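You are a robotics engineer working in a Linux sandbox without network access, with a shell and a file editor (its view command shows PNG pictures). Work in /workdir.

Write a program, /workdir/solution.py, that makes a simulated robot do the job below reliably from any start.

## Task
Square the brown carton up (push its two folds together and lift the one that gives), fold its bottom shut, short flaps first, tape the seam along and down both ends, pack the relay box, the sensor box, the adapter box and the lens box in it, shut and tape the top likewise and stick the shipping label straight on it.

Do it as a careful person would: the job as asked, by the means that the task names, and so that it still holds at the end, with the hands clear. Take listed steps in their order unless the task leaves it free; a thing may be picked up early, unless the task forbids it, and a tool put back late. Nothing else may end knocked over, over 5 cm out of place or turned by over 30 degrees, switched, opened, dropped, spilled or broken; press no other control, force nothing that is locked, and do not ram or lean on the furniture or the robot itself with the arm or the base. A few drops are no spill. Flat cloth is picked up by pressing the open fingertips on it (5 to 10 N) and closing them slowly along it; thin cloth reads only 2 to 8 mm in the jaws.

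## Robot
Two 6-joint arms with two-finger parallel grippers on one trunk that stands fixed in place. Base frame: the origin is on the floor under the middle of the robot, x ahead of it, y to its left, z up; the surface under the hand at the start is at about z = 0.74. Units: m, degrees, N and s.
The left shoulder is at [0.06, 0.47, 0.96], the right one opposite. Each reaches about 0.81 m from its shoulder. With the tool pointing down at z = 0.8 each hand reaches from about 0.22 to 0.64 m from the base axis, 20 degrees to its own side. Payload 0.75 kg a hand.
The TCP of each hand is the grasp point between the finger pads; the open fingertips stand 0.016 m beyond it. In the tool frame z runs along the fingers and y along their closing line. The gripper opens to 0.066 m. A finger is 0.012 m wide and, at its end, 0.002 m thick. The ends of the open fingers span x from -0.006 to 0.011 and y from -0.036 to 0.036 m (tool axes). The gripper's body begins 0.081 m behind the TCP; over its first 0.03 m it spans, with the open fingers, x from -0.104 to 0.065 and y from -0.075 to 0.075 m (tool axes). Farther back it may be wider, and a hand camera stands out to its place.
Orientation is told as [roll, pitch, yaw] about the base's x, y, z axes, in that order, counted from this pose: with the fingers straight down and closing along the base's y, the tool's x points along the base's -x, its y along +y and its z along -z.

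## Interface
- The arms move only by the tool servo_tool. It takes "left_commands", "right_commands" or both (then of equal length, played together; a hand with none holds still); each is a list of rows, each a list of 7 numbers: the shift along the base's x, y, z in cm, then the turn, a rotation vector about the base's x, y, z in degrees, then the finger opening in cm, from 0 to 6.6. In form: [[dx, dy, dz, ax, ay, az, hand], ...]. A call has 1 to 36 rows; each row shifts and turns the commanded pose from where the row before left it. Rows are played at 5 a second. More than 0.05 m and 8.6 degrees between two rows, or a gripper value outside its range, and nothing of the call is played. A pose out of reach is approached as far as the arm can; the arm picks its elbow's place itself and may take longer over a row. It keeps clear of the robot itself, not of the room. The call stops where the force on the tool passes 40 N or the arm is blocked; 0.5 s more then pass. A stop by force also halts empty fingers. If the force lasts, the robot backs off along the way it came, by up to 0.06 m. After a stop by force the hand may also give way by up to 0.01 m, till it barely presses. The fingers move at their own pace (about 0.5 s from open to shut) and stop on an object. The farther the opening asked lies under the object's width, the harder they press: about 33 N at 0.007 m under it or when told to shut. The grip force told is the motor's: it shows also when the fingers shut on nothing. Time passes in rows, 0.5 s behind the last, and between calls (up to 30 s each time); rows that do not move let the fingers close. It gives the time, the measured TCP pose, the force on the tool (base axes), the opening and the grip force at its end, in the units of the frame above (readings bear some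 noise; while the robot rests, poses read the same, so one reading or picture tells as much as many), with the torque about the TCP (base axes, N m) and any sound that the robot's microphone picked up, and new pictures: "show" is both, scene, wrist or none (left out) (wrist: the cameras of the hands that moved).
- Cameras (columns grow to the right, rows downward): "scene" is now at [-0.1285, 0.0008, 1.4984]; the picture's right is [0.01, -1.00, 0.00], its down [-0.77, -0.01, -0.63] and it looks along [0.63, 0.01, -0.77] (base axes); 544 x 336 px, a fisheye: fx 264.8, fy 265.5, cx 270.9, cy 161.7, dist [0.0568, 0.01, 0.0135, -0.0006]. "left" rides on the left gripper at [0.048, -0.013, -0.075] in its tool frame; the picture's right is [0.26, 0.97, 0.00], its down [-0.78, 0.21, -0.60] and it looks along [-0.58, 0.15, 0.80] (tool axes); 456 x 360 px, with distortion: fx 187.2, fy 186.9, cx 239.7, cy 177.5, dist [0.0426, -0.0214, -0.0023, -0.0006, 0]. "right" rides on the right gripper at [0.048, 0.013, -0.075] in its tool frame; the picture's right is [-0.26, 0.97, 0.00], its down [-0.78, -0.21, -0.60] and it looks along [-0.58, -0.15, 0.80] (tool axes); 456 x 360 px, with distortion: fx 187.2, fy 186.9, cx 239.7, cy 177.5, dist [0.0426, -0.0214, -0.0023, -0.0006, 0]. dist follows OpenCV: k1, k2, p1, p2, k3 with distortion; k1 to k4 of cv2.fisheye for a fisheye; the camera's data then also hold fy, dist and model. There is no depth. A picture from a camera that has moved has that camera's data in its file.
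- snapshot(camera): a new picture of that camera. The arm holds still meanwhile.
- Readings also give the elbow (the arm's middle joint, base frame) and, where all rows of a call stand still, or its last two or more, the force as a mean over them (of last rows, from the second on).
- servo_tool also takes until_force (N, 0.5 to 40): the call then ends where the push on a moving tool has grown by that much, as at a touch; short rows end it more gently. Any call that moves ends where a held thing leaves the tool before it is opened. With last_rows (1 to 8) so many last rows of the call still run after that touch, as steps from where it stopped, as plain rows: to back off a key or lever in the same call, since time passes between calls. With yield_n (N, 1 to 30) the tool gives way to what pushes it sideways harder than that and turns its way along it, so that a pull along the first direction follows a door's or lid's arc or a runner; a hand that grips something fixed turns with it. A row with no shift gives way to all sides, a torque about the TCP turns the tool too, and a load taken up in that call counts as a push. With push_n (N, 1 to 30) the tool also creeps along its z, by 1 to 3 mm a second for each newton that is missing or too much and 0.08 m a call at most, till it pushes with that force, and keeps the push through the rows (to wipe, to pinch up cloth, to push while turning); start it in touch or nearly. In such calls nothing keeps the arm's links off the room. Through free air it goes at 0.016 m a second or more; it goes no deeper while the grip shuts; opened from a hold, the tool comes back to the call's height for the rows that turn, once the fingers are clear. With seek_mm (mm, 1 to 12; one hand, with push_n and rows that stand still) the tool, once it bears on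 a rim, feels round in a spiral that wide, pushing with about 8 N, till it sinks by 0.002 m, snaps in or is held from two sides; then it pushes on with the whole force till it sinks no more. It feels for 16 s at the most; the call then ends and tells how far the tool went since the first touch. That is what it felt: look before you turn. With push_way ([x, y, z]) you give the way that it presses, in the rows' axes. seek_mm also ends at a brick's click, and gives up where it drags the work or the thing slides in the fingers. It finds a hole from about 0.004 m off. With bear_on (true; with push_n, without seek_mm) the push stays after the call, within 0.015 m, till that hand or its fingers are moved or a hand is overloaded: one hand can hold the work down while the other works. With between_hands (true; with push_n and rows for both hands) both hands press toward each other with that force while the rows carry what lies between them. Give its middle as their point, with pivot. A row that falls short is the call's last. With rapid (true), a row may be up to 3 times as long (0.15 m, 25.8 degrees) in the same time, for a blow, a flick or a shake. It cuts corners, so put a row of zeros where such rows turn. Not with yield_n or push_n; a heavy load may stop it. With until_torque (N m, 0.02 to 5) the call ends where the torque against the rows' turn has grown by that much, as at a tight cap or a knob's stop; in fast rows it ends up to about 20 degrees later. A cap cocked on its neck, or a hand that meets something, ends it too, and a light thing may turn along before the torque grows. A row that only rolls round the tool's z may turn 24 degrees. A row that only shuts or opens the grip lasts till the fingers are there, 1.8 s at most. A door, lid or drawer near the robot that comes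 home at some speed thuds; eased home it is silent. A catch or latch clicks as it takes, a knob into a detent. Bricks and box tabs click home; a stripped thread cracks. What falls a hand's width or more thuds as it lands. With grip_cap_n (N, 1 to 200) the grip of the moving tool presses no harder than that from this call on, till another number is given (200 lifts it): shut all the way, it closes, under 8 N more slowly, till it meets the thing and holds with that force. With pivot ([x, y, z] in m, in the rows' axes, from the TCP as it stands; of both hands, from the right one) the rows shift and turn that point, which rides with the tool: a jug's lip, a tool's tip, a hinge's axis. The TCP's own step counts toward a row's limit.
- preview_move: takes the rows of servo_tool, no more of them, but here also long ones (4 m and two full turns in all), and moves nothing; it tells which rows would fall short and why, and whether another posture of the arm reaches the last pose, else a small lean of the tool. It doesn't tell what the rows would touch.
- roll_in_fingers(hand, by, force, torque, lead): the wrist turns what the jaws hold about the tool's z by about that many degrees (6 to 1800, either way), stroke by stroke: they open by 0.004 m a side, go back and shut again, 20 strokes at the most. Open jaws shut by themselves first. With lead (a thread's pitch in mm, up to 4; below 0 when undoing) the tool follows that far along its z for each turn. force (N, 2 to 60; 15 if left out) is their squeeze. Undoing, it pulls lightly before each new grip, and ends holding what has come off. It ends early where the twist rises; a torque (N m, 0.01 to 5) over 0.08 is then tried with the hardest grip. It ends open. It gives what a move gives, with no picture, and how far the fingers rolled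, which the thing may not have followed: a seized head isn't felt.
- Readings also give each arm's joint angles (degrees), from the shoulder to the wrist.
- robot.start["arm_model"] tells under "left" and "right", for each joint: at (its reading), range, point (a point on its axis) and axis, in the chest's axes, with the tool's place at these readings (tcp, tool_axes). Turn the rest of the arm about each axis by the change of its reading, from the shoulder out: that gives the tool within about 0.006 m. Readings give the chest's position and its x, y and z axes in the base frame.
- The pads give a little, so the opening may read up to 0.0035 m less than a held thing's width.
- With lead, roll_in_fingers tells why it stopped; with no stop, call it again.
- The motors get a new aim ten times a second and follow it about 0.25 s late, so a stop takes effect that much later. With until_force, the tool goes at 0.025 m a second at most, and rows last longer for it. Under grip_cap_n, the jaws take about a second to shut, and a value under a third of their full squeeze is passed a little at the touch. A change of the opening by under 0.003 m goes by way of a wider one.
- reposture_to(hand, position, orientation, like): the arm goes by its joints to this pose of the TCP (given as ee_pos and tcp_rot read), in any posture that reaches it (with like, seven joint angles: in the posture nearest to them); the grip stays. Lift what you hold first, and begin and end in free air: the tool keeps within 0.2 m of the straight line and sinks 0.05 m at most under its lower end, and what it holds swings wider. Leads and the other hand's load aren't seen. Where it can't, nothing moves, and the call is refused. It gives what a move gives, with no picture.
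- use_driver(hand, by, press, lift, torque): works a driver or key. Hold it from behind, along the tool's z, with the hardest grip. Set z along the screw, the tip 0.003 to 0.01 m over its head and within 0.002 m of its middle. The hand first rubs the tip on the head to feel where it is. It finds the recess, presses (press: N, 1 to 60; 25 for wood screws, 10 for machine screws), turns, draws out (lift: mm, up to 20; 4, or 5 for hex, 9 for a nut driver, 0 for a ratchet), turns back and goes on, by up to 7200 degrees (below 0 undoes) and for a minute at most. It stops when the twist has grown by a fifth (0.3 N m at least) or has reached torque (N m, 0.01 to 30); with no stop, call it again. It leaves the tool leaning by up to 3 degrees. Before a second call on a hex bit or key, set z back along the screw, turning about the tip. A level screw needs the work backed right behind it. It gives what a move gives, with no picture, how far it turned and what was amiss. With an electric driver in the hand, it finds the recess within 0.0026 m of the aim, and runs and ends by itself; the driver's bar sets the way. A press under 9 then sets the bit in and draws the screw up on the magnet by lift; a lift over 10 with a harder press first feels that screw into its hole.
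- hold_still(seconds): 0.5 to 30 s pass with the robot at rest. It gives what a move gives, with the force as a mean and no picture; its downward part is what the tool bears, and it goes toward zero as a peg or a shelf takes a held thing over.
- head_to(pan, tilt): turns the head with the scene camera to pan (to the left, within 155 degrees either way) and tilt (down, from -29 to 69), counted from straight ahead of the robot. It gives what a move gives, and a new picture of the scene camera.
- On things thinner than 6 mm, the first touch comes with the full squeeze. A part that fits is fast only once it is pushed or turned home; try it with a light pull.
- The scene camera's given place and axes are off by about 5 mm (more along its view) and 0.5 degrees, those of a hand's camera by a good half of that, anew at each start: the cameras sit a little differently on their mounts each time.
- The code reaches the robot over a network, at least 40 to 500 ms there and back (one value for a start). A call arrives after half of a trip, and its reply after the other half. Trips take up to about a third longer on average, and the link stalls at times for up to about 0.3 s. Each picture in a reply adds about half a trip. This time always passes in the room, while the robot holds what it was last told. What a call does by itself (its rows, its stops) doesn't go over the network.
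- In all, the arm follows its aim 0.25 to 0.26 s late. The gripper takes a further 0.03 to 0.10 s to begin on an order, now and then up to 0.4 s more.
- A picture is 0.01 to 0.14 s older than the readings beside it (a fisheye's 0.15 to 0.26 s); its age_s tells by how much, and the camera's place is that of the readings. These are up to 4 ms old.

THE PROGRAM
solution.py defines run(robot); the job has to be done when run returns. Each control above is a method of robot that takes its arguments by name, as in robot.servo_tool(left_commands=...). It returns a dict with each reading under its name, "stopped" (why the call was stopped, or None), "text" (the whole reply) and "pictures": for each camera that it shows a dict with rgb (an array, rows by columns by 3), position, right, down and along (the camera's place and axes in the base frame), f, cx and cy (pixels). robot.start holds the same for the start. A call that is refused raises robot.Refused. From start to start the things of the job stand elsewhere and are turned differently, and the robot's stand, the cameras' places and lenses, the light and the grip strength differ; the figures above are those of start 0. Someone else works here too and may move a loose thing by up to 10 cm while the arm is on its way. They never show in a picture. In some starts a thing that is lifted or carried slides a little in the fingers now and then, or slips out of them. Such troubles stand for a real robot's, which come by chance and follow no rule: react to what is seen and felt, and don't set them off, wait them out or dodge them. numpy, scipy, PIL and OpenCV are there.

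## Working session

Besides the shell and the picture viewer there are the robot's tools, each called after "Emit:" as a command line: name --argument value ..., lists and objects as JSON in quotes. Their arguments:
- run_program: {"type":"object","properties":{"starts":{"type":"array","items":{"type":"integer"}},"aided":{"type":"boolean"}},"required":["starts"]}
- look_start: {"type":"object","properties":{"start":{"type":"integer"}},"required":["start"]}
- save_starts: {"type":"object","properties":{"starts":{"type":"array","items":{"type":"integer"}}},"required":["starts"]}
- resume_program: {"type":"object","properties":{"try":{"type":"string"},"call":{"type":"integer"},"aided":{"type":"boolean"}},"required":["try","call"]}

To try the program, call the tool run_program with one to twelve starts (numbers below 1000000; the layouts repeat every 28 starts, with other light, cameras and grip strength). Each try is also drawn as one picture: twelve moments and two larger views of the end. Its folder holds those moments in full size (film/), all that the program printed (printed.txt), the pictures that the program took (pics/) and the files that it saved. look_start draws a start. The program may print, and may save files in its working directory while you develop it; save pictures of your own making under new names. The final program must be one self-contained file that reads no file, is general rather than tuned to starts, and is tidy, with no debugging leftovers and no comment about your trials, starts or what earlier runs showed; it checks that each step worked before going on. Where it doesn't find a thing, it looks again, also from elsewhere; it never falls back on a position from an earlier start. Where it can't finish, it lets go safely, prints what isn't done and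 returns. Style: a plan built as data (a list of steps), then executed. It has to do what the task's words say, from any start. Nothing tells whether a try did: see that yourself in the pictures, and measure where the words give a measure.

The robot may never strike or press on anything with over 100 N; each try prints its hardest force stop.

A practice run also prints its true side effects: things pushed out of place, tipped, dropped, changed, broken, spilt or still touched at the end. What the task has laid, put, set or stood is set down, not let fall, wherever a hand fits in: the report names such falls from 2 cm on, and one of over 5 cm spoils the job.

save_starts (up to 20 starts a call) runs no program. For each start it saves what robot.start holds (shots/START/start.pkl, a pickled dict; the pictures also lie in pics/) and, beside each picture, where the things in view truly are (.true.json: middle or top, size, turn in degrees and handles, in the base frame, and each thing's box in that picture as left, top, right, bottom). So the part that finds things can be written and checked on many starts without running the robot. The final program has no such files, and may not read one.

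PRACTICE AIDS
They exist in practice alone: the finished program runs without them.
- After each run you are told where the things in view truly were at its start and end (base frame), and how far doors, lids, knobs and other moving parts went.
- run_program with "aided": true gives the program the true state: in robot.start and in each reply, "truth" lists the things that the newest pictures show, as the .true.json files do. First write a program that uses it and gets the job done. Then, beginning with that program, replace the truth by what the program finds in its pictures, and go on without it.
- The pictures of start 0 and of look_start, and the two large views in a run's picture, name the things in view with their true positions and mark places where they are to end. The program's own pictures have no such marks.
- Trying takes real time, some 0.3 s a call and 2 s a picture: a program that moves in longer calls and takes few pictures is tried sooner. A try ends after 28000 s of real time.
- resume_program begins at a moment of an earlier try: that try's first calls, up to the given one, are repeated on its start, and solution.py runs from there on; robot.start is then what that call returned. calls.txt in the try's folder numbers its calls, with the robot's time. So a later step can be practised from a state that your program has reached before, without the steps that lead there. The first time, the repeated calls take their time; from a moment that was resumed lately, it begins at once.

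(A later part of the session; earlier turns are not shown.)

View /workdir/view/a.png

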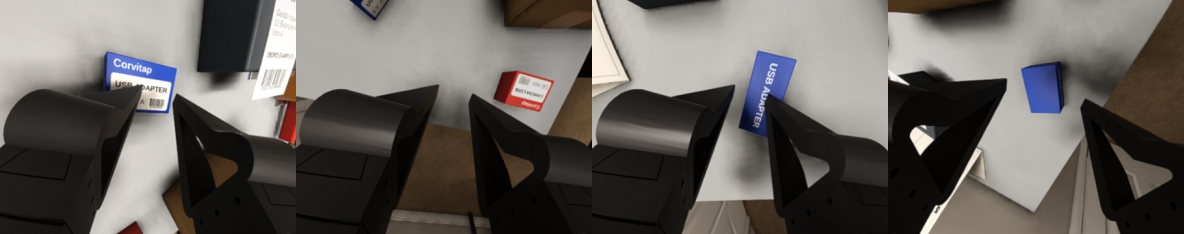

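```bash
cd /workdir && wc -l src/*.py && cat src/a_geometry.py src/b_arms.py
```

```text
  160 src/a_geometry.py
  307 src/b_arms.py
  244 src/c_vision.py
  108 src/d_things.py
  142 src/e_survey.py
  359 src/f_carton.py
  232 src/g_tape.py
  173 src/h_pack.py
   88 src/i_label.py
   83 src/k_plan.py
 1896 total
"""Squares a flat carton up, closes and tapes its bottom, packs four boxes, seals the top and labels it.

The job is the list PLAN at the end of this file. Each step looks, acts and checks its result.
Poses are 4 x 4 matrices in the base frame; lengths are in m, angles in degrees, forces in N.
"""
import contextlib
import itertools
import re

import cv2
import numpy as np
from scipy.spatial.transform import Rotation

X, Y, Z = np.eye(3)
HANDS = ("left", "right")
SIDE = {"left": 1.0, "right": -1.0}
DOWN = np.diag([-1.0, 1.0, -1.0])
TIP = np.array([0.0025, 0.0, 0.016])
OPEN = 0.066
TABLE = 0.74


class Trouble(Exception):
    """A step did not give what it should."""


class Stopped(Trouble):
    """The robot broke a move off."""


def expect(holds, otherwise):
    if not holds:
        raise Trouble(otherwise)


# ---------------------------------------------------------------- geometry

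def unit(v):
    v = np.asarray(v, float)
    return v / np.linalg.norm(v, axis=-1, keepdims=True)


def sin(degrees):
    return np.sin(np.radians(degrees))


def cos(degrees):
    return np.cos(np.radians(degrees))


def wrap(degrees, period=360.0):
    return (degrees + period / 2) % period - period / 2


def from_rotvec(v):
    return Rotation.from_rotvec(np.radians(v)).as_matrix()


def rot(axis, degrees):
    return from_rotvec(unit(axis) * degrees)


def rotvec(R):
    return np.degrees(Rotation.from_matrix(R).as_rotvec())


def axes(z, x=None, y=None):
    """The rotation with this z whose x, or y, lies nearest to the one given."""
    z = unit(z)
    if x is None:
        x = np.cross(y, z)
    x = unit(x - np.dot(x, z) * z)
    return np.column_stack([x, np.cross(z, x), z])


def pose(p=(0, 0, 0), R=np.eye(3)):
    T = np.eye(4)
    T[:3, :3], T[:3, 3] = R, p
    return T


def level(x, y, yaw, z=TABLE):
    return pose([x, y, z], rot(Z, yaw))


def yaw_of(T):
    return np.degrees(np.arctan2(T[1, 0], T[0, 0]))


def inv(T):
    return np.linalg.inv(T)


def at(T, points):
    return np.asarray(points, float) @ T[:3, :3].T + T[:3, 3]


def shifted(T, by):
    return pose(T[:3, 3] + by, T[:3, :3])


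def turned(T, point, axis, degrees):
    R = rot(axis, degrees)
    return pose(point + R @ (T[:3, 3] - point), R @ T[:3, :3])


def between(A, B, s):
    R = from_rotvec(s * rotvec(B[:3, :3] @ A[:3, :3].T)) @ A[:3, :3]
    return pose(A[:3, 3] + s * (B[:3, 3] - A[:3, 3]), R)


def apart(A, B):
    """How far two poses are from each other: a length and an angle."""
    return np.linalg.norm(B[:3, 3] - A[:3, 3]), np.linalg.norm(rotvec(B[:3, :3] @ A[:3, :3].T))


def near(A, B, length, angle):
    far, turn = apart(A, B)
    return far < length and turn < angle


class Prism:
    """A convex body: a polygon, given counter-clockwise, drawn out along the z of its pose."""

    def __init__(self, polygon, low, high, T=np.eye(4), colour=None):
        polygon, self.colour = np.asarray(polygon, float), colour
        rings = [at(T, np.c_[polygon, np.full(len(polygon), z)]) for z in (low, high)]
        self.corners = np.vstack(rings)
        self.edges = [(a, b) for ring in rings for a, b in zip(ring, np.roll(ring, -1, 0))] + list(zip(*rings))
        sides = unit(np.cross(np.roll(rings[0], -1, 0) - rings[0], T[:3, 2]))
        self.normals = np.vstack([sides, -T[:3, 2], T[:3, 2]])
        self.offsets = np.sum(self.normals * np.vstack([rings[0], rings[0][0], rings[1][0]]), 1)

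    def distance(self, points):
        return (points @ self.normals.T - self.offsets).max(-1)

    def depth(self, eye, points):
        """Where the rays from the eye through the points enter the body: 1 at the point, infinite for a miss."""
        rate = (points - eye) @ self.normals.T
        rate[np.abs(rate) < 1e-12] = 1e-12
        reach = (self.offsets - self.normals @ eye) / rate
        enter, leave = np.where(rate < 0, reach, 0).max(-1), np.where(rate > 0, reach, np.inf).min(-1)
        return np.where(enter < leave, enter, np.inf)


def block(x, y, z, T=np.eye(4), colour=None):
    """A cuboid that spans these three ranges."""
    (x0, x1), (y0, y1) = sorted(x), sorted(y)
    return Prism([(x0, y0), (x1, y0), (x1, y1), (x0, y1)], min(z), max(z), T, colour)


def disc(centre, radius, z, colour=None):
    angles = np.arange(0, 360, 15)
    return Prism(np.c_[cos(angles), sin(angles)] * radius * 1.006 + centre, min(z), max(z), colour=colour)


def both(half):
    return -half, half


# ---------------------------------------------------------------- the arms

class Arm:
    """Kinematics of one soft arm. All poses are those of the point between the fingertips."""

    JOINTS = [0, 1, 3, 4, 5, 6]
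    PLAY = np.array([0.15, 0.15, 0.55, 0.2, 0.25, 0.18])
    PLAY_PER_LEVER = np.array([0, 2.2, 0, 0, 0, 0])
    SAG_PER_LEVER = np.array([0, 2.7, 1.5, 0, 0, 0])
    GIVE = np.array([0.4, 0.3, 0.2, 0.8, 0.5, 1.0])
    WRIST = np.array([0, 0, -0.216])
    BALLS = np.array([[0, 0, -0.05, 0.025], [0, -0.045, -0.125, 0.035], [0, 0.045, -0.125, 0.035],
                      [-0.075, 0, -0.145, 0.038], [0.046, 0, -0.091, 0.024], [0, 0, -0.17, 0.045]])

    def __init__(self, name, start):
        model, chest = start["arm_model"][name], np.array(start["chest position"])
        self.name = name
        self.zero = np.array(model["at"])[self.JOINTS]
        self.range = np.array(model["range"])[self.JOINTS]
        self.points = np.array(model["point"])[self.JOINTS] + chest
        self.axes = unit(np.array(model["axis"])[self.JOINTS])
        self.shoulder = self.points[1]
        R = Rotation.from_matrix(np.array(model["tool_axes"]).T).as_matrix()
        self.tool = pose(np.array(model["tcp"]) + chest + R @ TIP, R)
        self.offset = np.zeros(6)
        self.carry()
        self.read(start)
        self.grip = min(OPEN, self.gap)
        self.restart()

    def carry(self, thing=None, balls=(), weight=0.0, middle=(0, 0, 0), contact=(0, 0, 0)):
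        """Notes what the hand holds: its bulk, its weight, and the point with which it presses."""
        self.holds, self.load, self.weight = thing, np.reshape(balls, (-1, 4)), weight
        self.middle, self.contact = np.array(middle, float), np.array(contact, float)

    def read(self, reply):
        name = self.name
        R = Rotation.from_euler("xyz", reply[name + "_tcp_rot"], degrees=True).as_matrix() @ DOWN
        self.reading = pose(np.array(reply[name + "_ee_pos"]) + R @ TIP, R)
        self.q = self.ik(self.reading, np.array(reply[name + "_joint angles"])[self.JOINTS], 2)[0] + self.offset
        self.now = self.fk(self.q)
        self.gap = reply[name + "_finger_gap"]

    def restart(self):
        """Goes on from where the hand is, as the robot does after a stop."""
        self.slip, self.push = np.zeros(6), np.zeros(3)
        self.command, self.goal, self.aim = self.fk(self.lead(self.q)), self.now.copy(), self.q.copy()

    def chain(self, q):
        turns = from_rotvec(self.axes * (q - self.zero)[:, None])
        T, ways, points = np.eye(4), [], []
        for R, way, point in zip(turns, self.axes, self.points):
            ways.append(T[:3, :3] @ way)
            points.append(at(T, point))
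            T = T @ pose(point - R @ point, R)
        return T @ self.tool, np.array(ways), np.array(points)

    def fk(self, q):
        return self.chain(q)[0]

    def ik(self, T, q, rounds=40, free_wrist=False):
        """Joint angles for a pose, from q on, and by how much they miss it."""
        limits = self.range + [1, -1]
        if free_wrist:
            limits[3:] = -720, 720
        for _ in range(rounds):
            now, ways, points = self.chain(q)
            miss = np.r_[T[:3, 3] - now[:3, 3], 0.2 * np.radians(rotvec(T[:3, :3] @ now[:3, :3].T))]
            if np.linalg.norm(miss) < 5e-5:
                break
            J = np.vstack([np.cross(ways, now[:3, 3] - points).T, 0.2 * ways.T])
            step = np.degrees(J.T @ np.linalg.solve(J @ J.T + 5e-5 * np.eye(6), miss))
            q = np.clip(q + step * min(1.0, 20 / np.abs(step).max()), *limits.T)
        return q, np.linalg.norm(miss)

    def posture(self, T, bend=1):
        """The same without a first guess, with the wrist bent to the given side."""
        q = self.ik(T, np.array([35, 20, 100, 0, 60, 0.0]), 80, free_wrist=True)[0]
        if wrap(q[4]) * bend < 0:
            q = q * [1, 1, 1, 1, -1, 1] + [0, 0, 0, 180, 0, 180]
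        return self.ik(T, np.clip(wrap(q), *(self.range + [1, -1]).T))

    def stretch(self, T):
        return np.linalg.norm(at(T, self.WRIST) - self.shoulder)

    def balls(self, q, grip=None):
        """Balls that cover the forearm, the hand and its load: rows of x, y, z and radius."""
        T, _, points = self.chain(q)
        tips = [[0, side * (grip or self.grip) / 2, -0.01, 0.01] for side in (-1, 1)]
        hand = np.vstack([tips, self.BALLS, self.load])
        forearm = np.linspace(points[2], points[4], 6)
        return np.vstack([np.c_[at(T, hand[:, :3]), hand[:, 3]], np.c_[forearm, np.full(6, 0.04)]])

    def levers(self, q):
        """Each joint's lever for the weight of the hand."""
        T, ways, points = self.chain(q)
        return np.cross(ways, at(T, [0, 0, -0.126]) - points)[:, 2]

    def lead(self, q):
        """The angles to ask for so that sag, load and friction leave the joints at q."""
        lever = self.levers(q)
        play = self.PLAY + self.PLAY_PER_LEVER * np.abs(lever)
        T, ways, points = self.chain(q)
        give = self.GIVE * (np.cross(ways, at(T, self.contact) - points) @ self.push
                            + np.cross(ways, at(T, self.middle) - points)[:, 2] * self.weight)
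        return q - self.offset + self.SAG_PER_LEVER * lever + self.slip * play + give

    def command_for(self, q):
        self.slip, self.aim = np.clip(self.slip + (q - self.aim) / 0.06, -1, 1), q
        return self.fk(self.lead(q)) @ pose(-TIP)

    def row(self, q=None):
        """The next row for servo_tool, which takes the joints to q."""
        old = self.command @ pose(-TIP)
        new = old if q is None else self.command_for(q)
        far, angle = apart(old, new)
        new = between(old, new, min(1.0, 0.049 / max(far, 1e-9), 8.5 / max(angle, 1e-9)))
        self.command = new @ pose(TIP)
        shift, turn = new[:3, 3] - old[:3, 3], rotvec(new[:3, :3] @ old[:3, :3].T)
        return [float(v) for v in (*(100 * shift), *turn, min(6.6, 100 * self.grip))]

    def take_back(self, rows):
        """Goes on from where the hand is, after these rows were left out."""
        T = self.command @ pose(-TIP)
        for row in reversed(rows):
            T = pose(T[:3, 3] - np.array(row[:3]) / 100, from_rotvec(row[3:6]).T @ T[:3, :3])
        self.restart()
        self.command = T @ pose(TIP)


def within_reach(arm, T, limit=0.59):
    """The pose, leant toward the shoulder as far as it takes for the arm to reach it."""
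    axis = np.cross(Z, arm.shoulder - T[:3, 3])
    leant = [turned(T, T[:3, 3], axis, lean) for lean in range(0, 60, 2)]
    return next((U for U in leant if arm.stretch(U) < limit), leant[-1])


def finger_corners(grip):
    """Points on the bulging side of the two wedge-shaped fingers."""
    return np.array([(0.008 + 0.35 * back, side * (grip / 2 + outer * (0.002 + 0.36 * back)), -back)
                     for back in np.arange(0, 0.09, 0.012) for side in (-1, 1) for outer in (0, 1)])


def leg(step=0.03, rows=1, **aims):
    """A straight piece of a move.

    For either hand it may give the pose to end at (left), the opening (left_grip) and
    the force to put on what the hand touches (left_push). A hand not named holds still.
    """
    return dict(aims, step=step, rows=rows)


class Rig:
    """The robot: straight moves, moves through free air, pictures and sounds."""

    ROWS_PER_CALL = 36
    MARGIN = 0.025

    def __init__(self, robot):
        self.robot, self.readings = robot, dict(robot.start)
        self.arms = {hand: Arm(hand, self.readings) for hand in HANDS}
        self.left, self.right = self.arms["left"], self.arms["right"]
        self.mounts = {camera: np.eye(4) for camera in ("scene", *HANDS)}
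        self.whites, self.things, self.sounds = {}, [], ""

    def take(self, reply):
        self.readings.update(reply)
        self.sounds += " ".join(line for line in reply["text"].split("\n") if line.startswith("heard"))
        for arm in self.arms.values():
            arm.read(self.readings)
        return reply

    def heard(self, word):
        return word in self.sounds

    def wait(self, seconds):
        self.take(self.robot.hold_still(seconds=seconds))

    def look(self, camera):
        """A new picture, with the place at which its camera truly is."""
        view = View(self.take(self.robot.snapshot(camera=camera))["pictures"][camera])
        if camera in HANDS:
            view.T = self.arms[camera].now @ inv(self.arms[camera].reading) @ view.T
        view.T = view.T @ self.mounts[camera]
        if camera not in self.whites:
            self.whites[camera] = view.table_colour()
        view.balance(self.whites[camera])
        return view

    def play(self, rows):
        """Has the robot play rows. A row that falls short ends its call; if only by a little, the rest follows."""
        self.sounds, shortfalls = "", 0
        while any(rows.values()):
            commands = {hand + "_commands": part[:self.ROWS_PER_CALL] for hand, part in rows.items()}
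            reply = self.take(self.robot.servo_tool(**commands))
            if reply["stopped"]:
                for hand in rows:
                    self.arms[hand].restart()
                    if f"({hand} hand): the held thing left" in reply["stopped"]:
                        self.arms[hand].carry()
                raise Stopped(re.split(r";| \(the ", reply["stopped"])[0])
            short = re.search(r"out of reach.*\(row (\d+):.*short by ([\d.]+) m and ([\d.]+) degrees", reply["text"])
            rows = {hand: part[int(short[1]) if short else self.ROWS_PER_CALL:] for hand, part in rows.items()}
            shortfalls += bool(short)
            if short and (float(short[2]) > 0.009 or float(short[3]) > 5 or shortfalls > 5):
                for hand, part in rows.items():
                    self.arms[hand].take_back(part)
                raise Stopped("a hand could not follow its way")

    def go(self, *legs):
        """Moves the hands along straight legs."""
        rows = {hand: [] for hand in HANDS if any(key.startswith(hand) for part in legs for key in part)}
        for part in legs:
            count = part["rows"]
            for hand in rows:
                far, angle = apart(self.arms[hand].goal, part.get(hand, self.arms[hand].goal))
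                count = max(count, int(np.ceil(max(far / part["step"], angle / 5.5) - 1e-6)))
            for hand in rows:
                arm = self.arms[hand]
                arm.grip = part.get(hand + "_grip", arm.grip)
                if hand not in part and hand + "_push" not in part:
                    rows[hand] += [arm.row()] * count
                    continue
                start, end = arm.goal, part.get(hand, arm.goal)
                pushes = np.linspace(arm.push, part.get(hand + "_push", np.zeros(3)), count + 1)
                for k in range(1, count + 1):
                    arm.push = pushes[k]
                    q, miss = arm.ik(between(start, end, k / count), arm.aim)
                    if miss > .002 or np.abs(q - arm.aim).max() > 25: note("IK", hand, round(miss, 4), q.round(), once=1)  #D
                    rows[hand].append(arm.row(q))
                arm.goal = end
        self.play(rows)

    def insist(self, *legs):
        """The same, but where friction stops the move, it is taken up again from there."""
        for _ in range(2):
            try:
                return self.go(*legs)
            except Stopped:
                hand = next(hand for hand in HANDS if hand in legs[0])
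                nearest = np.argmin([apart(self.arms[hand].now, part[hand])[0] for part in legs])
                legs = legs[nearest:]
        return self.go(*legs)

    def clearance(self, hand, q, but=None):
        """How far an arm at q is from the table, the things on it but one, and the other arm."""
        arm, partner = (self.left, self.right) if hand == "left" else (self.right, self.left)
        balls, others = arm.balls(q), partner.balls(partner.aim)
        points = balls[:, :3]
        gaps = [points[:, 2] - TABLE, (np.linalg.norm(points[:, None] - others[:, :3], axis=2) - others[:, 3]).min(1)]
        gaps += [thing.distance(points) for thing in self.things if thing not in (arm.holds, but)]
        return (np.min(gaps, 0) - balls[:, 3]).min()

    def route(self, hand, q):
        """A way by the joints to q, arched as far as it takes to keep clear."""
        start, shares, best = self.arms[hand].aim, np.linspace(0, 1, 17), None
        ends = [self.clearance(hand, end) - 0.003 for end in (start, q)]
        wanted = np.minimum(self.MARGIN, np.minimum(ends[0] + 0.1 * shares, ends[1] + 0.1 * shares[::-1]))
        for lift, swing in itertools.product((0, 8, 16, 26, 36), (0, -15, -30)):
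            way = start + np.outer(shares, q - start) + np.outer(sin(180 * shares), [swing, -lift, 0, 0, 0, 0])
            room = min(self.clearance(hand, point) - least for point, least in zip(way, wanted))
            if best is None or room > best[0]:
                best = room, way
            if room >= 0:
                break
        if best[0] < 0 or lift or swing: note("route", hand, lift, swing, round(best[0], 3), np.round(ends, 3))  #D
        return best[1]

    def travel(self, hand, T, bend=1, grip=None):
        """Takes a hand through free air to a pose."""
        arm = self.arms[hand]
        q, miss = arm.posture(T, bend)
        if miss > .002: note("IK travel", hand, round(miss, 4), q.round())  #D
        expect(miss < 0.02, f"the {hand} hand cannot reach where it has to go")
        arm.grip, arm.push = arm.grip if grip is None else grip, np.zeros(3)
        way = self.route(hand, q)
        spans = [apart(arm.fk(a), arm.fk(b)) + (np.abs(b - a).max(),) for a, b in zip(way, way[1:])]
        times = np.r_[0, np.cumsum(np.max(np.array(spans) / [0.038, 7.0, 10.0], 1) + 1e-6)]
        moments = np.linspace(0, times[-1], int(times[-1]) + 2)[1:]
        arm.goal = arm.fk(q)
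        self.play({hand: [arm.row(np.array([np.interp(t, times, joint) for joint in way.T])) for t in moments]})
        if not near(arm.now, arm.goal, 0.008, 3) or np.abs(arm.q - q).max() > 30:
            note("resync", hand, np.round(apart(arm.now, arm.goal), 3), arm.q.round(), q.round())  #D
            self.reposture(hand, q)

    def reposture(self, hand, q):
        """Has the robot itself take an arm to q, which also brings its command and ours together again."""
        arm = self.arms[hand]
        T = arm.command_for(q)
        angles = Rotation.from_matrix(T[:3, :3] @ DOWN).as_euler("xyz", degrees=True)
        try:
            self.take(self.robot.reposture_to(hand=hand, position=T[:3, 3].tolist(), orientation=angles.tolist(),
                                              like=np.insert(q, 2, 0).tolist()))
        except self.robot.Refused as refusal:
            raise Trouble(f"the {hand} arm cannot get into its posture") from refusal
        arm.command, arm.goal = T @ pose(TIP), arm.fk(q)

    def lift(self, by, *hands):
        self.go(leg(**{hand: shifted(self.arms[hand].goal, Z * by) for hand in hands}))

    def park(self, *hands):
        """Takes hands to the side, where they hide nothing from the scene camera."""
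        for hand in hands:
            side = SIDE[hand]
            self.travel(hand, pose([0.30, 0.34 * side - 0.04, 1.04], rot(X, -25 * side) @ rot(Z, -45 * side) @ DOWN))
```

```bash
cd /workdir && cat src/c_vision.py src/d_things.py src/e_survey.py
```

```text
# ---------------------------------------------------------------- pictures

# Hue, its half width, and the least saturation and brightness, once the table reads white.
COLOURS = {"card": (35, 14, 0.2, 0.1), "roll": (33, 14, 0.36, 0.1), "tape": (33, 14, 0.58, 0.1),
           "yellow": (49, 10, 0.3, 0.12), "green": (130, 35, 0.2, 0.1), "red": (2, 14, 0.3, 0.12),
           "blue": (228, 25, 0.25, 0.1)}


def ramp(values, middle, half_width):
    return np.clip(0.5 + (values - middle) / (2 * half_width), 0, 1).astype(np.float32)


def sample(image, pixels):
    if not pixels.size:
        return np.zeros(pixels.shape[:-1] + image.shape[2:])
    flat = np.clip(pixels, -1e3, 1e4).astype(np.float32).reshape(-1, pixels.shape[-2], 2)
    parts = [cv2.remap(image, flat[k:k + 30000], None, cv2.INTER_LINEAR) for k in range(0, len(flat), 30000)]
    return np.concatenate(parts).reshape(pixels.shape[:-1] + image.shape[2:])


class View:
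    """A picture with its camera. T is the camera's pose: right, down, along, place."""

    def __init__(self, picture):
        self.rgb = np.asarray(picture["rgb"], np.float32)
        self.fisheye = picture["model"] == "fisheye"
        self.dist = np.array(picture["dist"], float)
        self.focal, self.centre = np.array([picture["f"], picture["fy"]]), np.array([picture["cx"], picture["cy"]])
        self.T = pose(picture["position"], axes(picture["along"], x=np.array(picture["right"])))
        self.hue = self.saturation = self.value = None
        self.maps = {}

    def project(self, points, T=None):
        x, y, z = np.moveaxis(at(inv(self.T if T is None else T), points), -1, 0)
        d = self.dist
        if self.fisheye:
            r = np.hypot(x, y) + 1e-12
            t = np.arctan2(r, z)
            k = t * (1 + d[0] * t ** 2 + d[1] * t ** 4 + d[2] * t ** 6 + d[3] * t ** 8) / r
            u, v = x * k, y * k
        else:
            z = np.maximum(z, np.hypot(x, y) / 2 + 1e-9)
            x, y = x / z, y / z
            r2 = x * x + y * y
            k = 1 + d[0] * np.minimum(r2, 2.5) + d[1] * np.minimum(r2, 2.5) ** 2 + d[4] * np.minimum(r2, 2.5) ** 3
            u = x * k + 2 * d[2] * x * y + d[3] * (r2 + 2 * x * x)
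            v = y * k + 2 * d[3] * x * y + d[2] * (r2 + 2 * y * y)
        return np.stack([u, v], -1) * self.focal + self.centre

    def table_colour(self):
        """The colour of the bare table in this picture, and so the camera's white."""
        spots = np.stack(np.meshgrid(np.arange(0.28, 0.7, 0.005), np.arange(-0.42, 0.25, 0.005), TABLE), -1)
        colours = sample(self.rgb, self.project(spots.reshape(-1, 3)))
        top = colours.max(1)
        grey = colours[(colours.min(1) > 0.72 * top) & (top > 90)]
        expect(len(grey) > 50, "the table is not in view")
        unclipped = grey[grey.max(1) < 250]
        tint = np.median(unit(unclipped if len(unclipped) > 50 else grey), 0)
        return tint / tint.max() * np.percentile(grey.max(1), 75)

    def balance(self, white):
        even = (self.rgb / white).astype(np.float32)
        self.hue, self.saturation, self.value = cv2.split(cv2.cvtColor(even, cv2.COLOR_RGB2HSV))

    def map(self, colour):
        """How much each pixel has this colour, from 0 to 1."""
        if colour not in self.maps:
            grey = 1 - ramp(self.saturation, 0.2, 0.06)
            if colour == "light":
                share = grey * (0.6 + 0.4 * ramp(self.value, 0.36, 0.08)) * ramp(self.value, 0.14, 0.04)
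            elif colour == "white":
                share = grey * ramp(self.value, 0.75, 0.1)
            elif colour == "bright":
                share = np.maximum(ramp(self.value, 0.36, 0.08), ramp(self.saturation * self.value, 0.08, 0.03))
            elif colour == "dark":
                share = 1 - ramp(self.value, 0.6, 0.1)
                share *= 1 - ramp(self.saturation * self.value, 0.1, 0.03)
            else:
                hue, width, saturation, value = COLOURS[colour]
                share = ((1 - ramp(np.abs(wrap(self.hue - hue)), width, 4))
                         * ramp(self.saturation, saturation, 0.06) * ramp(self.value, value, 0.04))
            self.maps[colour] = cv2.GaussianBlur(share, (0, 0), 0.6)
        return self.maps[colour]

    def share(self, colour, points):
        """The part of these points at which the picture shows the colour."""
        return float(sample(self.map(colour), self.project(np.reshape(points, (-1, 3)))).mean())


class Rim:
    """Points on the outline that a shape, a list of prisms, shows to a camera.

    The outline is that against a background of the colour named behind. With none named,
    it is the outline of each coloured part against whatever else.
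    """

    def __init__(self, shape, T, view, spacing=3.0, behind="light"):
        eye = at(inv(T), view.T[:3, 3])
        self.view, self.behind = view, behind
        points, ways, colours = [], [], []
        for body in shape:
            for a, b in body.edges if body.colour else ():
                pixel = np.linalg.norm(a - eye) / view.focal[0]
                count = int(np.linalg.norm(b - a) / pixel / spacing + 0.7)
                points += [a + (b - a) * (k + 0.5) / count for k in range(count)]
                ways += [b - a] * count
                colours += [body.colour] * count
        points, ways, colours = np.array(points), unit(ways), np.array(colours)
        across = unit(np.cross(ways, points - eye)) * np.linalg.norm(points - eye, axis=1)[:, None] / view.focal[0]

        def covered(*offsets):
            depths = np.array([[body.depth(eye, points + o * across) for body in shape] for o in offsets]).min(0)
            alike = np.array([(colours == body.colour) | bool(behind) for body in shape])
            return np.any((depths < 0.97) | (alike & np.isfinite(depths)), 0)

        left, right = covered(-2, -0.05), covered(2, 0.05)
        keep = left != right
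        self.points, self.colours = points[keep], colours[keep]
        self.ways = (ways * np.where(right, -1, 1)[:, None])[keep]

    def pixels(self, T, camera=None):
        """Where the points are in the picture, and the way out of the shape there."""
        spots = self.view.project(self.points @ np.swapaxes(T[..., :3, :3], -1, -2) + T[..., None, :3, 3], camera)
        ahead = (self.points + 0.001 * self.ways) @ np.swapaxes(T[..., :3, :3], -1, -2) + T[..., None, :3, 3]
        along = self.view.project(ahead, camera) - spots + 1e-9
        return spots, unit(along[..., ::-1] * [1, -1])

    def own_colour(self, pixels):
        """How much the picture has each point's colour at its pixels; the points run along the last axis but one."""
        shares = [sample(self.view.map(colour), pixels) * (self.colours == colour) for colour in set(self.colours)]
        return sum(shares, np.zeros(pixels.shape[:-1]))

    def background(self, pixels):
        return sample(self.view.map(self.behind), pixels) if self.behind else 1 - self.own_colour(pixels)

    def shown(self, T):
        """Which points have no black thing, such as an arm, on or beside them."""
        spots, out = self.pixels(T)
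        return sample(self.view.map("bright"), spots + np.array([-2, 2])[:, None, None] * out).min(0) > 0.5

    def score(self, poses, gap):
        """For each pose, the part of the outline that has the shape inside it and the background outside."""
        spots, out = self.pixels(poses)
        inner, outer = spots - gap * out, spots + gap * out
        inside, outside = self.own_colour(inner), self.background(outer)
        return np.mean(inside * outside - 0.3 * self.own_colour(outer), -1)

    def edges(self, T, reach, camera=None):
        """Finds the edge of the shape within reach pixels of each point: which points, where, and its normal."""
        spots, out = self.pixels(T, camera)
        offsets = np.arange(-reach - 2, reach + 2.1, 0.5)
        line = spots + offsets[:, None, None] * out
        inside, outside = self.own_colour(line), self.background(line)
        rgb = sample(self.view.rgb, line)
        slope = np.linalg.norm(rgb[5:-3] - rgb[3:-5], axis=-1)
        fitting = np.maximum(inside[:-8], inside[2:-6]) * np.maximum(outside[8:], outside[6:-2])
        offsets = offsets[4:-4, None]
        best, each = np.argmax(fitting * slope / (1 + (offsets / reach) ** 2), 0), np.arange(len(spots))
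        weights = np.maximum(slope - 0.5 * slope[best, each], 0) * (np.abs(offsets - offsets[best, 0]) < 1.3) + 1e-9
        found = fitting[best, each] > 0.35
        place = spots + out * (np.sum(weights * offsets, 0) / weights.sum(0))[:, None]
        return found, place[found], out[found]

    def misses(self, edges, T, camera=None):
        found, place, out = edges
        return np.sum((place - self.view.project(at(T, self.points[found]), camera)) * out, 1)


def improve(misses, x, spread, scale):
    """Robust Gauss-Newton steps on misses in pixels; spread is how far each unknown is expected to lie from 0."""
    spread, free = np.array(spread, float), np.flatnonzero(spread)
    now = misses(x)
    J = np.column_stack([(misses(x + 0.01 * spread * (np.arange(len(x)) == k)) - now) / 0.01 for k in free])
    step, scaled = np.zeros(len(free)), x[free] / spread[free]
    for _ in range(5):
        weights = 0.5 / (1 + ((now + J @ step) / scale) ** 2) / max(1.0, scale) ** 2
        step = -np.linalg.solve(J.T @ (J * weights[:, None]) + np.eye(len(free)), J.T @ (weights * now) + scaled)
    x = x.copy()
    x[free] += step * spread[free]
    return x


def nudge(x):
    """The pose given by a shift and a rotation vector; two more numbers, if given, skew y along x and along z."""
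    T = pose(x[:3], from_rotvec(x[3:6]))
    if len(x) > 6:
        T[:3, 0] += T[:3, 1] * np.radians(x[6])
        T[:3, 2] += T[:3, 1] * np.radians(x[7])
    return T


def on_table(shift=0.02, turn=10.0, skew=0.0, lean=0.0):
    """The freedom of a thing that rests on the table, as a spread for fit."""
    return [shift, shift, 0, 0, 0, turn, skew, lean]


class Fit:
    """The pose T near a guess at which a shape's outline lies on the edges in the pictures.

    Its quality is the part of the outline, as far as nothing dark hides it, that does so.
    """

    def __init__(self, views, shape, guess, spread, reach=4, behind="light", pivot=np.zeros(3)):
        def moved(x):
            return guess @ pose(pivot) @ nudge(x) @ pose(-pivot)

        x, spread = np.zeros(9), [*spread, 0.3]
        for reach in [reach * 0.6 ** k for k in range(8) if reach * 0.6 ** k > 3] + [3, 2.5, 2]:
            self.rims = [Rim(shape, moved(x), view, 2.0, behind) for view in views]
            self.edges = [rim.edges(moved(x), reach) for rim in self.rims]
            x = improve(lambda v: self.misses(moved(v)) - v[8], x, spread, max(0.5, reach / 3))
        self.T, self.skew, self.lean = moved(x[:6]), x[6], x[7]
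        self.count = int(np.sum(np.abs(self.misses(moved(x)) - x[8]) < 0.9))
        shown = sum(np.sum(found | rim.shown(moved(x))) for rim, (found, _, _) in zip(self.rims, self.edges))
        self.quality = self.count / max(shown, 0.4 * sum(len(rim.points) for rim in self.rims), 1)
        self.x, self.full = x, moved(x)  #D

    def misses(self, T):
        return np.concatenate([rim.misses(edges, T) for rim, edges in zip(self.rims, self.edges)])


def search(view, shape, centre, shift, turn, behind="light"):
    """The few poses on a grid about a level pose at which a shape suits the picture best."""
    pixel = np.linalg.norm(centre[:3, 3] - view.T[:3, 3]) / view.focal[0]
    size = max(np.linalg.norm(body.corners[:, :2], axis=1).max() for body in shape)
    step = max(2 * pixel, min(shift / 12, size / 6))
    steps = np.arange(-round(shift / step), round(shift / step) + 1) * step
    shifts = np.stack(np.meshgrid(steps, steps, 0.0), -1).reshape(-1, 3)
    count, found = round(np.radians(turn) * size / step), []
    for angle in np.arange(-count, count + 1) * np.degrees(step / size):
        T = centre @ pose(R=rot(Z, angle))
        poses = np.repeat(T[None], len(shifts), 0)
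        poses[:, :3, 3] += shifts
        scores = Rim(shape, T, view, size / pixel / 6, behind).score(poses, 0.7 * step / pixel)
        found += [(scores[k], poses[k]) for k in np.argsort(-scores)[:2]]
    return [T for _, T in sorted(found, key=lambda entry: -entry[0])[:4]], 1.5 * step / pixel + 1


def locate(view, shape, centre, shift, turn, spread=on_table(), behind="light"):
    """Searches for a shape and fits it."""
    guesses, reach = search(view, shape, centre, shift, turn, behind)
    return max((Fit([view], shape, T, spread, reach, behind) for T in guesses), key=lambda fit: fit.quality)


# ---------------------------------------------------------------- the things

CARD = 0.0035
LENGTH, WIDTH = 0.21, 0.15
WALL, FLAP = 0.101, 0.0755
HALF_LENGTH, HALF_WIDTH = LENGTH / 2 + CARD, WIDTH / 2 + CARD
HALF_FLAT = (LENGTH + WIDTH) / 2
LABEL, FEEDER = 0.114, 0.075

# Length, width, height and colour.
BOXES = {"relay": (0.1, 0.056, 0.03, "green"), "sensor": (0.095, 0.05, 0.032, "yellow"),
         "adapter": (0.075, 0.054, 0.034, "blue"), "lens": (0.06, 0.048, 0.045, "red")}


def flat_carton(opening=2.0, frame=np.eye(4)):
    """The carton folded flat, or opened by some degrees, with y from its right fold to its left one."""
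    slant, left, parts = rot(X, -opening), np.array([0, HALF_FLAT, CARD]), []
    panels = ((pose(left), LENGTH, -CARD), (pose(left - LENGTH * Y, slant), WIDTH, -CARD),
              (pose(left, slant), WIDTH, CARD), (pose(left - WIDTH * slant[:, 1]), LENGTH, CARD))
    for T, size, thick in panels:
        half = WALL / 2 - CARD * (size == WIDTH)
        parts += [block(both(half), (-size, 0), (0, thick), frame @ T, "card"),
                  block(both(half + FLAP), (CARD - size, -CARD), (0, thick), frame @ T, "card")]
    return parts


def carton_shape(T, lower, upper):
    """The squared carton with its middle at T, its tube along T's z and its seams along T's y.

    The flaps at its lower and upper end are given as (long, short): 0 is straight out, 90 is shut.
    """
    parts = []
    for turn in (0, 90, 180, 270):
        short = turn in (90, 270)
        out, along = (LENGTH / 2, WIDTH / 2) if short else (WIDTH / 2, LENGTH / 2)
        half = WALL / 2 - CARD * short
        face = T @ pose(R=rot(Z, turn)) @ pose([out + CARD / 2, 0, 0])
        parts.append(block(both(CARD / 2), both(along + CARD / 2), both(half), face, "card"))
        for end, angles in ((pose(R=rot(X, 180)), lower), (pose(), upper)):
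            hinge = face @ end @ pose([0, 0, half], rot(Y, -angles[short]))
            parts.append(block(both(CARD / 2), both(along - CARD), (0, FLAP), hinge, "card"))
    return parts


# The carton in its stages, each about the point of the table under its middle, with y along the seams.
STRAIGHT, SHUT = (0, 0), (90, 90)
ON_SIDE = pose([0, 0, HALF_WIDTH], rot(Y, 90))
ON_FLAPS = pose([0, 0, WALL / 2 + FLAP])
UPRIGHT = pose([0, 0, WALL / 2 + CARD / 2])


def box_shape(name):
    length, width, height, colour = BOXES[name]
    return [block(both(length / 2), both(width / 2), (0, height), colour=colour)]


def gun_shape():
    """The tape gun about the middle of its roller, with x from the handle to the nose and y toward the roll."""
    return [block((-0.2925, -0.165), (0.0225, 0.0435), both(0.015), colour="red"),
            disc((-0.1055, 0.06), 0.0535, (-0.027, 0.0245), colour="roll"),
            disc((-0.1055, 0.06), 0.0365, (0.025, 0.026), colour="red"),
            Prism([(-0.06, 0.012), (0.0, -0.012), (0.012, 0.0), (-0.008, 0.028), (-0.05, 0.05)], -0.029, 0.027)]


def label_shape():
    """The label, with x from the end that overhangs its feeder to the other."""
    return [block(both(LABEL / 2), both(0.038), (-0.0003, 0), colour="white")]


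class Thing:
    """Something on the table: its shape, its pose T when last seen, and how it is looked for."""

    def __init__(self, name, shape, T, quality, turn, behind="light", bulk=()):
        self.name, self.shape, self.T, self.area, self.bulk = name, shape, T, T[:3, 3], list(bulk)
        self.quality, self.turn, self.behind, self.spread = quality, turn, behind, on_table()

    def distance(self, points):
        points = at(inv(self.T), points)
        return np.min([body.distance(points) for body in self.shape + self.bulk], 0)


class Carton(Thing):
    """The carton, whose shape changes from step to step. Its pose is level and on the table."""

    def __init__(self):
        super().__init__("carton", flat_carton(), level(0.4, -0.05, 0), 0.55, 45)
        self.opening, self.stance, self.lower, self.upper = 2, None, None, None

    def become(self, stance, lower, upper):
        self.stance, self.lower, self.upper = stance, lower, upper
        self.shape, self.quality = carton_shape(stance, lower, upper), 0.62
        self.turn = 90 if upper == SHUT else 45
        self.spread = on_table(lean=5) if stance is ON_SIDE else on_table(skew=2)

    def flaps(self, long, short):
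        self.become(self.stance, self.lower, (long, short))

    @property
    def hinges(self):
        """The frame in the middle of the upper end, level with the long flaps' hinges."""
        return self.T @ self.stance @ pose([0, 0, WALL / 2])

    @property
    def top(self):
        """The same on the surface of the shut flaps."""
        return self.hinges @ pose([0, 0, CARD / 2])


# ---------------------------------------------------------------- finding things

# Places for a hand's camera, from the middle of the flat carton, and its roll there.
VIEWPOINTS = {
    "left": [(-0.15, -0.05, 0.28, -120), (-0.15, 0.2, 0.2, -30), (0.05, 0.25, 0.2, 0), (0.05, 0.25, 0.2, -150),
             (0.15, 0.15, 0.2, -120), (-0.2, -0.05, 0.2, -60), (-0.2, 0.1, 0.24, 90)],
    "right": [(-0.2, 0.0, 0.2, -60), (-0.2, 0.1, 0.2, 30), (0.15, -0.2, 0.2, 120), (0.0, -0.25, 0.2, 180),
              (-0.05, -0.25, 0.2, 30), (-0.1, 0.1, 0.24, 150), (0.05, -0.25, 0.2, 0)]}


def eye_pose(hand, eye, target, roll):
    """The pose in which a hand's camera is at the eye and sees the target beside the fingers."""
    R = axes(np.subtract(target, eye), x=-X) @ rot(Z, roll) @ rot(Y, 25)
    return pose(eye - R @ (np.array([0.048, -0.013 * SIDE[hand], -0.075]) - TIP), R)


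def adjust(rig, shots, carton):
    """Finds the joints' offsets and the cameras' mounts that explain all pictures of the flat carton.

    Takes them over, and gives the part of the outline that they explain for the worst camera.
    """
    cameras = (*HANDS, "scene")
    joints, hand_mount, head_mount = [0.8, 0.4, 0.4, 2.0, 1.3, 3.5], [0.003] * 3 + [0.3] * 3, [0.006] * 3 + [0.6] * 3
    spread = np.r_[joints * 2, hand_mount * 2, head_mount, on_table(0.05, 10)[:6], [0.3] * 3]
    x = np.zeros(len(spread))

    def camera_pose(camera, q, view, x):
        k = cameras.index(camera)
        moved = np.eye(4) if q is None else rig.arms[camera].fk(q + x[6 * k:6 * k + 6]) @ inv(rig.arms[camera].fk(q))
        return moved @ view.T @ nudge(x[12 + 6 * k:18 + 6 * k])

    def misses(x):
        return [rim.misses(found, carton @ nudge(x[30:36]), camera_pose(*shot, x)) - x[36 + cameras.index(shot[0])]
                for shot, rim, found in zip(shots, rims, edges)]

    rims = [Rim(flat_carton(), carton, view, 3.0 if q is None else 6.0) for _, q, view in shots]
    for reach in (32, 24, 16, 10, 6, 3, 2.5, 2):
        edges = [rim.edges(carton @ nudge(x[30:36]), reach, camera_pose(*shot, x)) for shot, rim in zip(shots, rims)]
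        x = improve(lambda v: np.concatenate(misses(v)), x, spread, max(0.5, reach / 4))
    for k, camera in enumerate(cameras):
        rig.mounts[camera] = rig.mounts[camera] @ nudge(x[12 + 6 * k:18 + 6 * k])
    for k, arm in enumerate(rig.arms.values()):
        arm.offset = arm.offset + x[6 * k:6 * k + 6]
        arm.read(rig.readings)
        arm.aim = arm.aim + x[6 * k:6 * k + 6]
        arm.goal = arm.fk(arm.aim)
    good = {camera: np.mean(np.abs(np.concatenate([m for shot, m in zip(shots, misses(x)) if shot[0] == camera])) < 1.2)
            for camera in cameras}
    note("adjust", x[:12].round(2), (x[12:30] * np.tile([1e3] * 3 + [1] * 3, 3)).round(1), x[36:].round(2), {k: round(v, 2) for k, v in good.items()}, show(carton @ nudge(x[30:36])))  #D
    adjust.last = (shots, rims, edges, misses(x), [camera_pose(*s, x) for s in shots], carton @ nudge(x[30:36]), x)  #D
    return min(good.values())


class Job(Rig):
    """The robot with what it knows of the things of the job."""

    def __init__(self, robot):
        super().__init__(robot)
        feeder = block((-0.033, 0.085), both(0.06), (-FEEDER, 0))
        self.carton = Carton()
        self.gun = Thing("tape gun", gun_shape(), level(0.6, -0.33, 0, TABLE + 0.029), 0.5, 180)
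        self.label = Thing("label", label_shape(), level(0.64, -0.1, 0, TABLE + FEEDER), 0.6, 45, None, [feeder])
        self.boxes = {name: Thing(name + " box", box_shape(name), level(0.5, 0.1, 0), 0.42, 90) for name in BOXES}
        self.things.append(Thing("robot's deck", [block((-0.3, 0.205), both(0.6), (0, 0.835))], np.eye(4), 0, 0))
        self.gun_place = self.gun_grip = self.middle = None
        self.taken_at = {}

    def free_hands(self):
        return [hand for hand in HANDS if self.arms[hand].holds is None]

    def outlooks(self, thing, cameras):
        """Pictures in which a thing may show: as the robot stands, with the hands aside, and from above it."""
        yield [self.look(camera) for camera in cameras]
        note("look again for", thing.name)  #D
        for hand in self.free_hands():
            if self.arms[hand].goal[2, 3] < 0.95:
                self.lift(0.05, hand)
            self.park(hand)
        yield [self.look("scene")]
        for hand in sorted(self.free_hands(), key=lambda hand: -SIDE[hand] * thing.T[1, 3])[:1]:
            target = thing.T[:3, 3]
            self.travel(hand, eye_pose(hand, target + [-0.14, 0.1 * SIDE[hand], 0.34], target, 0), grip=OPEN)
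            yield [self.look(hand)]

    def best_fit(self, thing, views):
        """Looks for a thing where it was, then around there, then all over its part of the table."""
        fits, centre = [], pose(thing.area, thing.T[:3, :3])
        for T, shift, turn in ((thing.T, 0.015, 6), (thing.T, 0.13, thing.turn), (centre, 0.22, thing.turn)):
            guesses = [locate(view, thing.shape, T, shift, turn, thing.spread, thing.behind).T for view in views]
            fits += [Fit(views, thing.shape, T, thing.spread, 3 * len(views), thing.behind) for T in guesses]
            best = max(fits, key=lambda fit: fit.count * fit.quality)
            if best.quality > (0.85 if shift < 0.1 else thing.quality + 0.15) and thing in self.things:
                break
        return best

    def find(self, thing, *cameras):
        """Looks where a thing is now, and gives its pose."""
        for views in self.outlooks(thing, cameras or ["scene"]):
            best = self.best_fit(thing, views)
            seen(thing, best)  #D
            if best.quality >= thing.quality:
                thing.T = best.T
                if thing is self.carton and abs(wrap(yaw_of(best.T) - 50)) > 90 and thing.upper == SHUT:
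                    thing.T = best.T @ pose(R=rot(Z, 180))
                self.things += [thing] * (thing not in self.things)
                return thing.T
        raise Trouble(f"the {thing.name} is not to be seen as it should be")

    def approach(self, thing, hover, *cameras):
        """Has hover take the hands near a thing, till a new look finds it where it was before they came."""
        for _ in range(4):
            before = thing.T
            hover(before)
            if near(before, self.find(thing, *cameras), 0.015, 10):
                return thing.T
            note("MOVED", thing.name)  #D
        raise Trouble(f"the {thing.name} does not stay in one place")


def calibrate(job):
    """Learns how the joints and the cameras truly sit, from pictures of the flat carton."""
    job.take(job.robot.head_to(pan=0, tilt=50))
    job.park(*HANDS)
    carton = job.find(job.carton)
    shots = [("scene", None, job.look("scene"))]
    for hand in HANDS:
        for *eye, roll in VIEWPOINTS[hand]:
            T = eye_pose(hand, carton[:3, 3] + eye, carton[:3, 3], roll)
            if job.arms[hand].posture(T)[1] < 0.01:
                job.travel(hand, T, grip=OPEN)
                view = job.look(hand)
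                shots.append((hand, job.arms[hand].q, view))
        job.park(hand)
    expect(near(carton, job.find(job.carton), 0.004, 1.5), "the carton was moved meanwhile")
    expect(adjust(job, shots, carton) > 0.6, "the cameras do not agree with each other")


def find_all(job):
    for thing in (job.carton, job.gun, job.label, *job.boxes.values()):
        job.find(thing)
```

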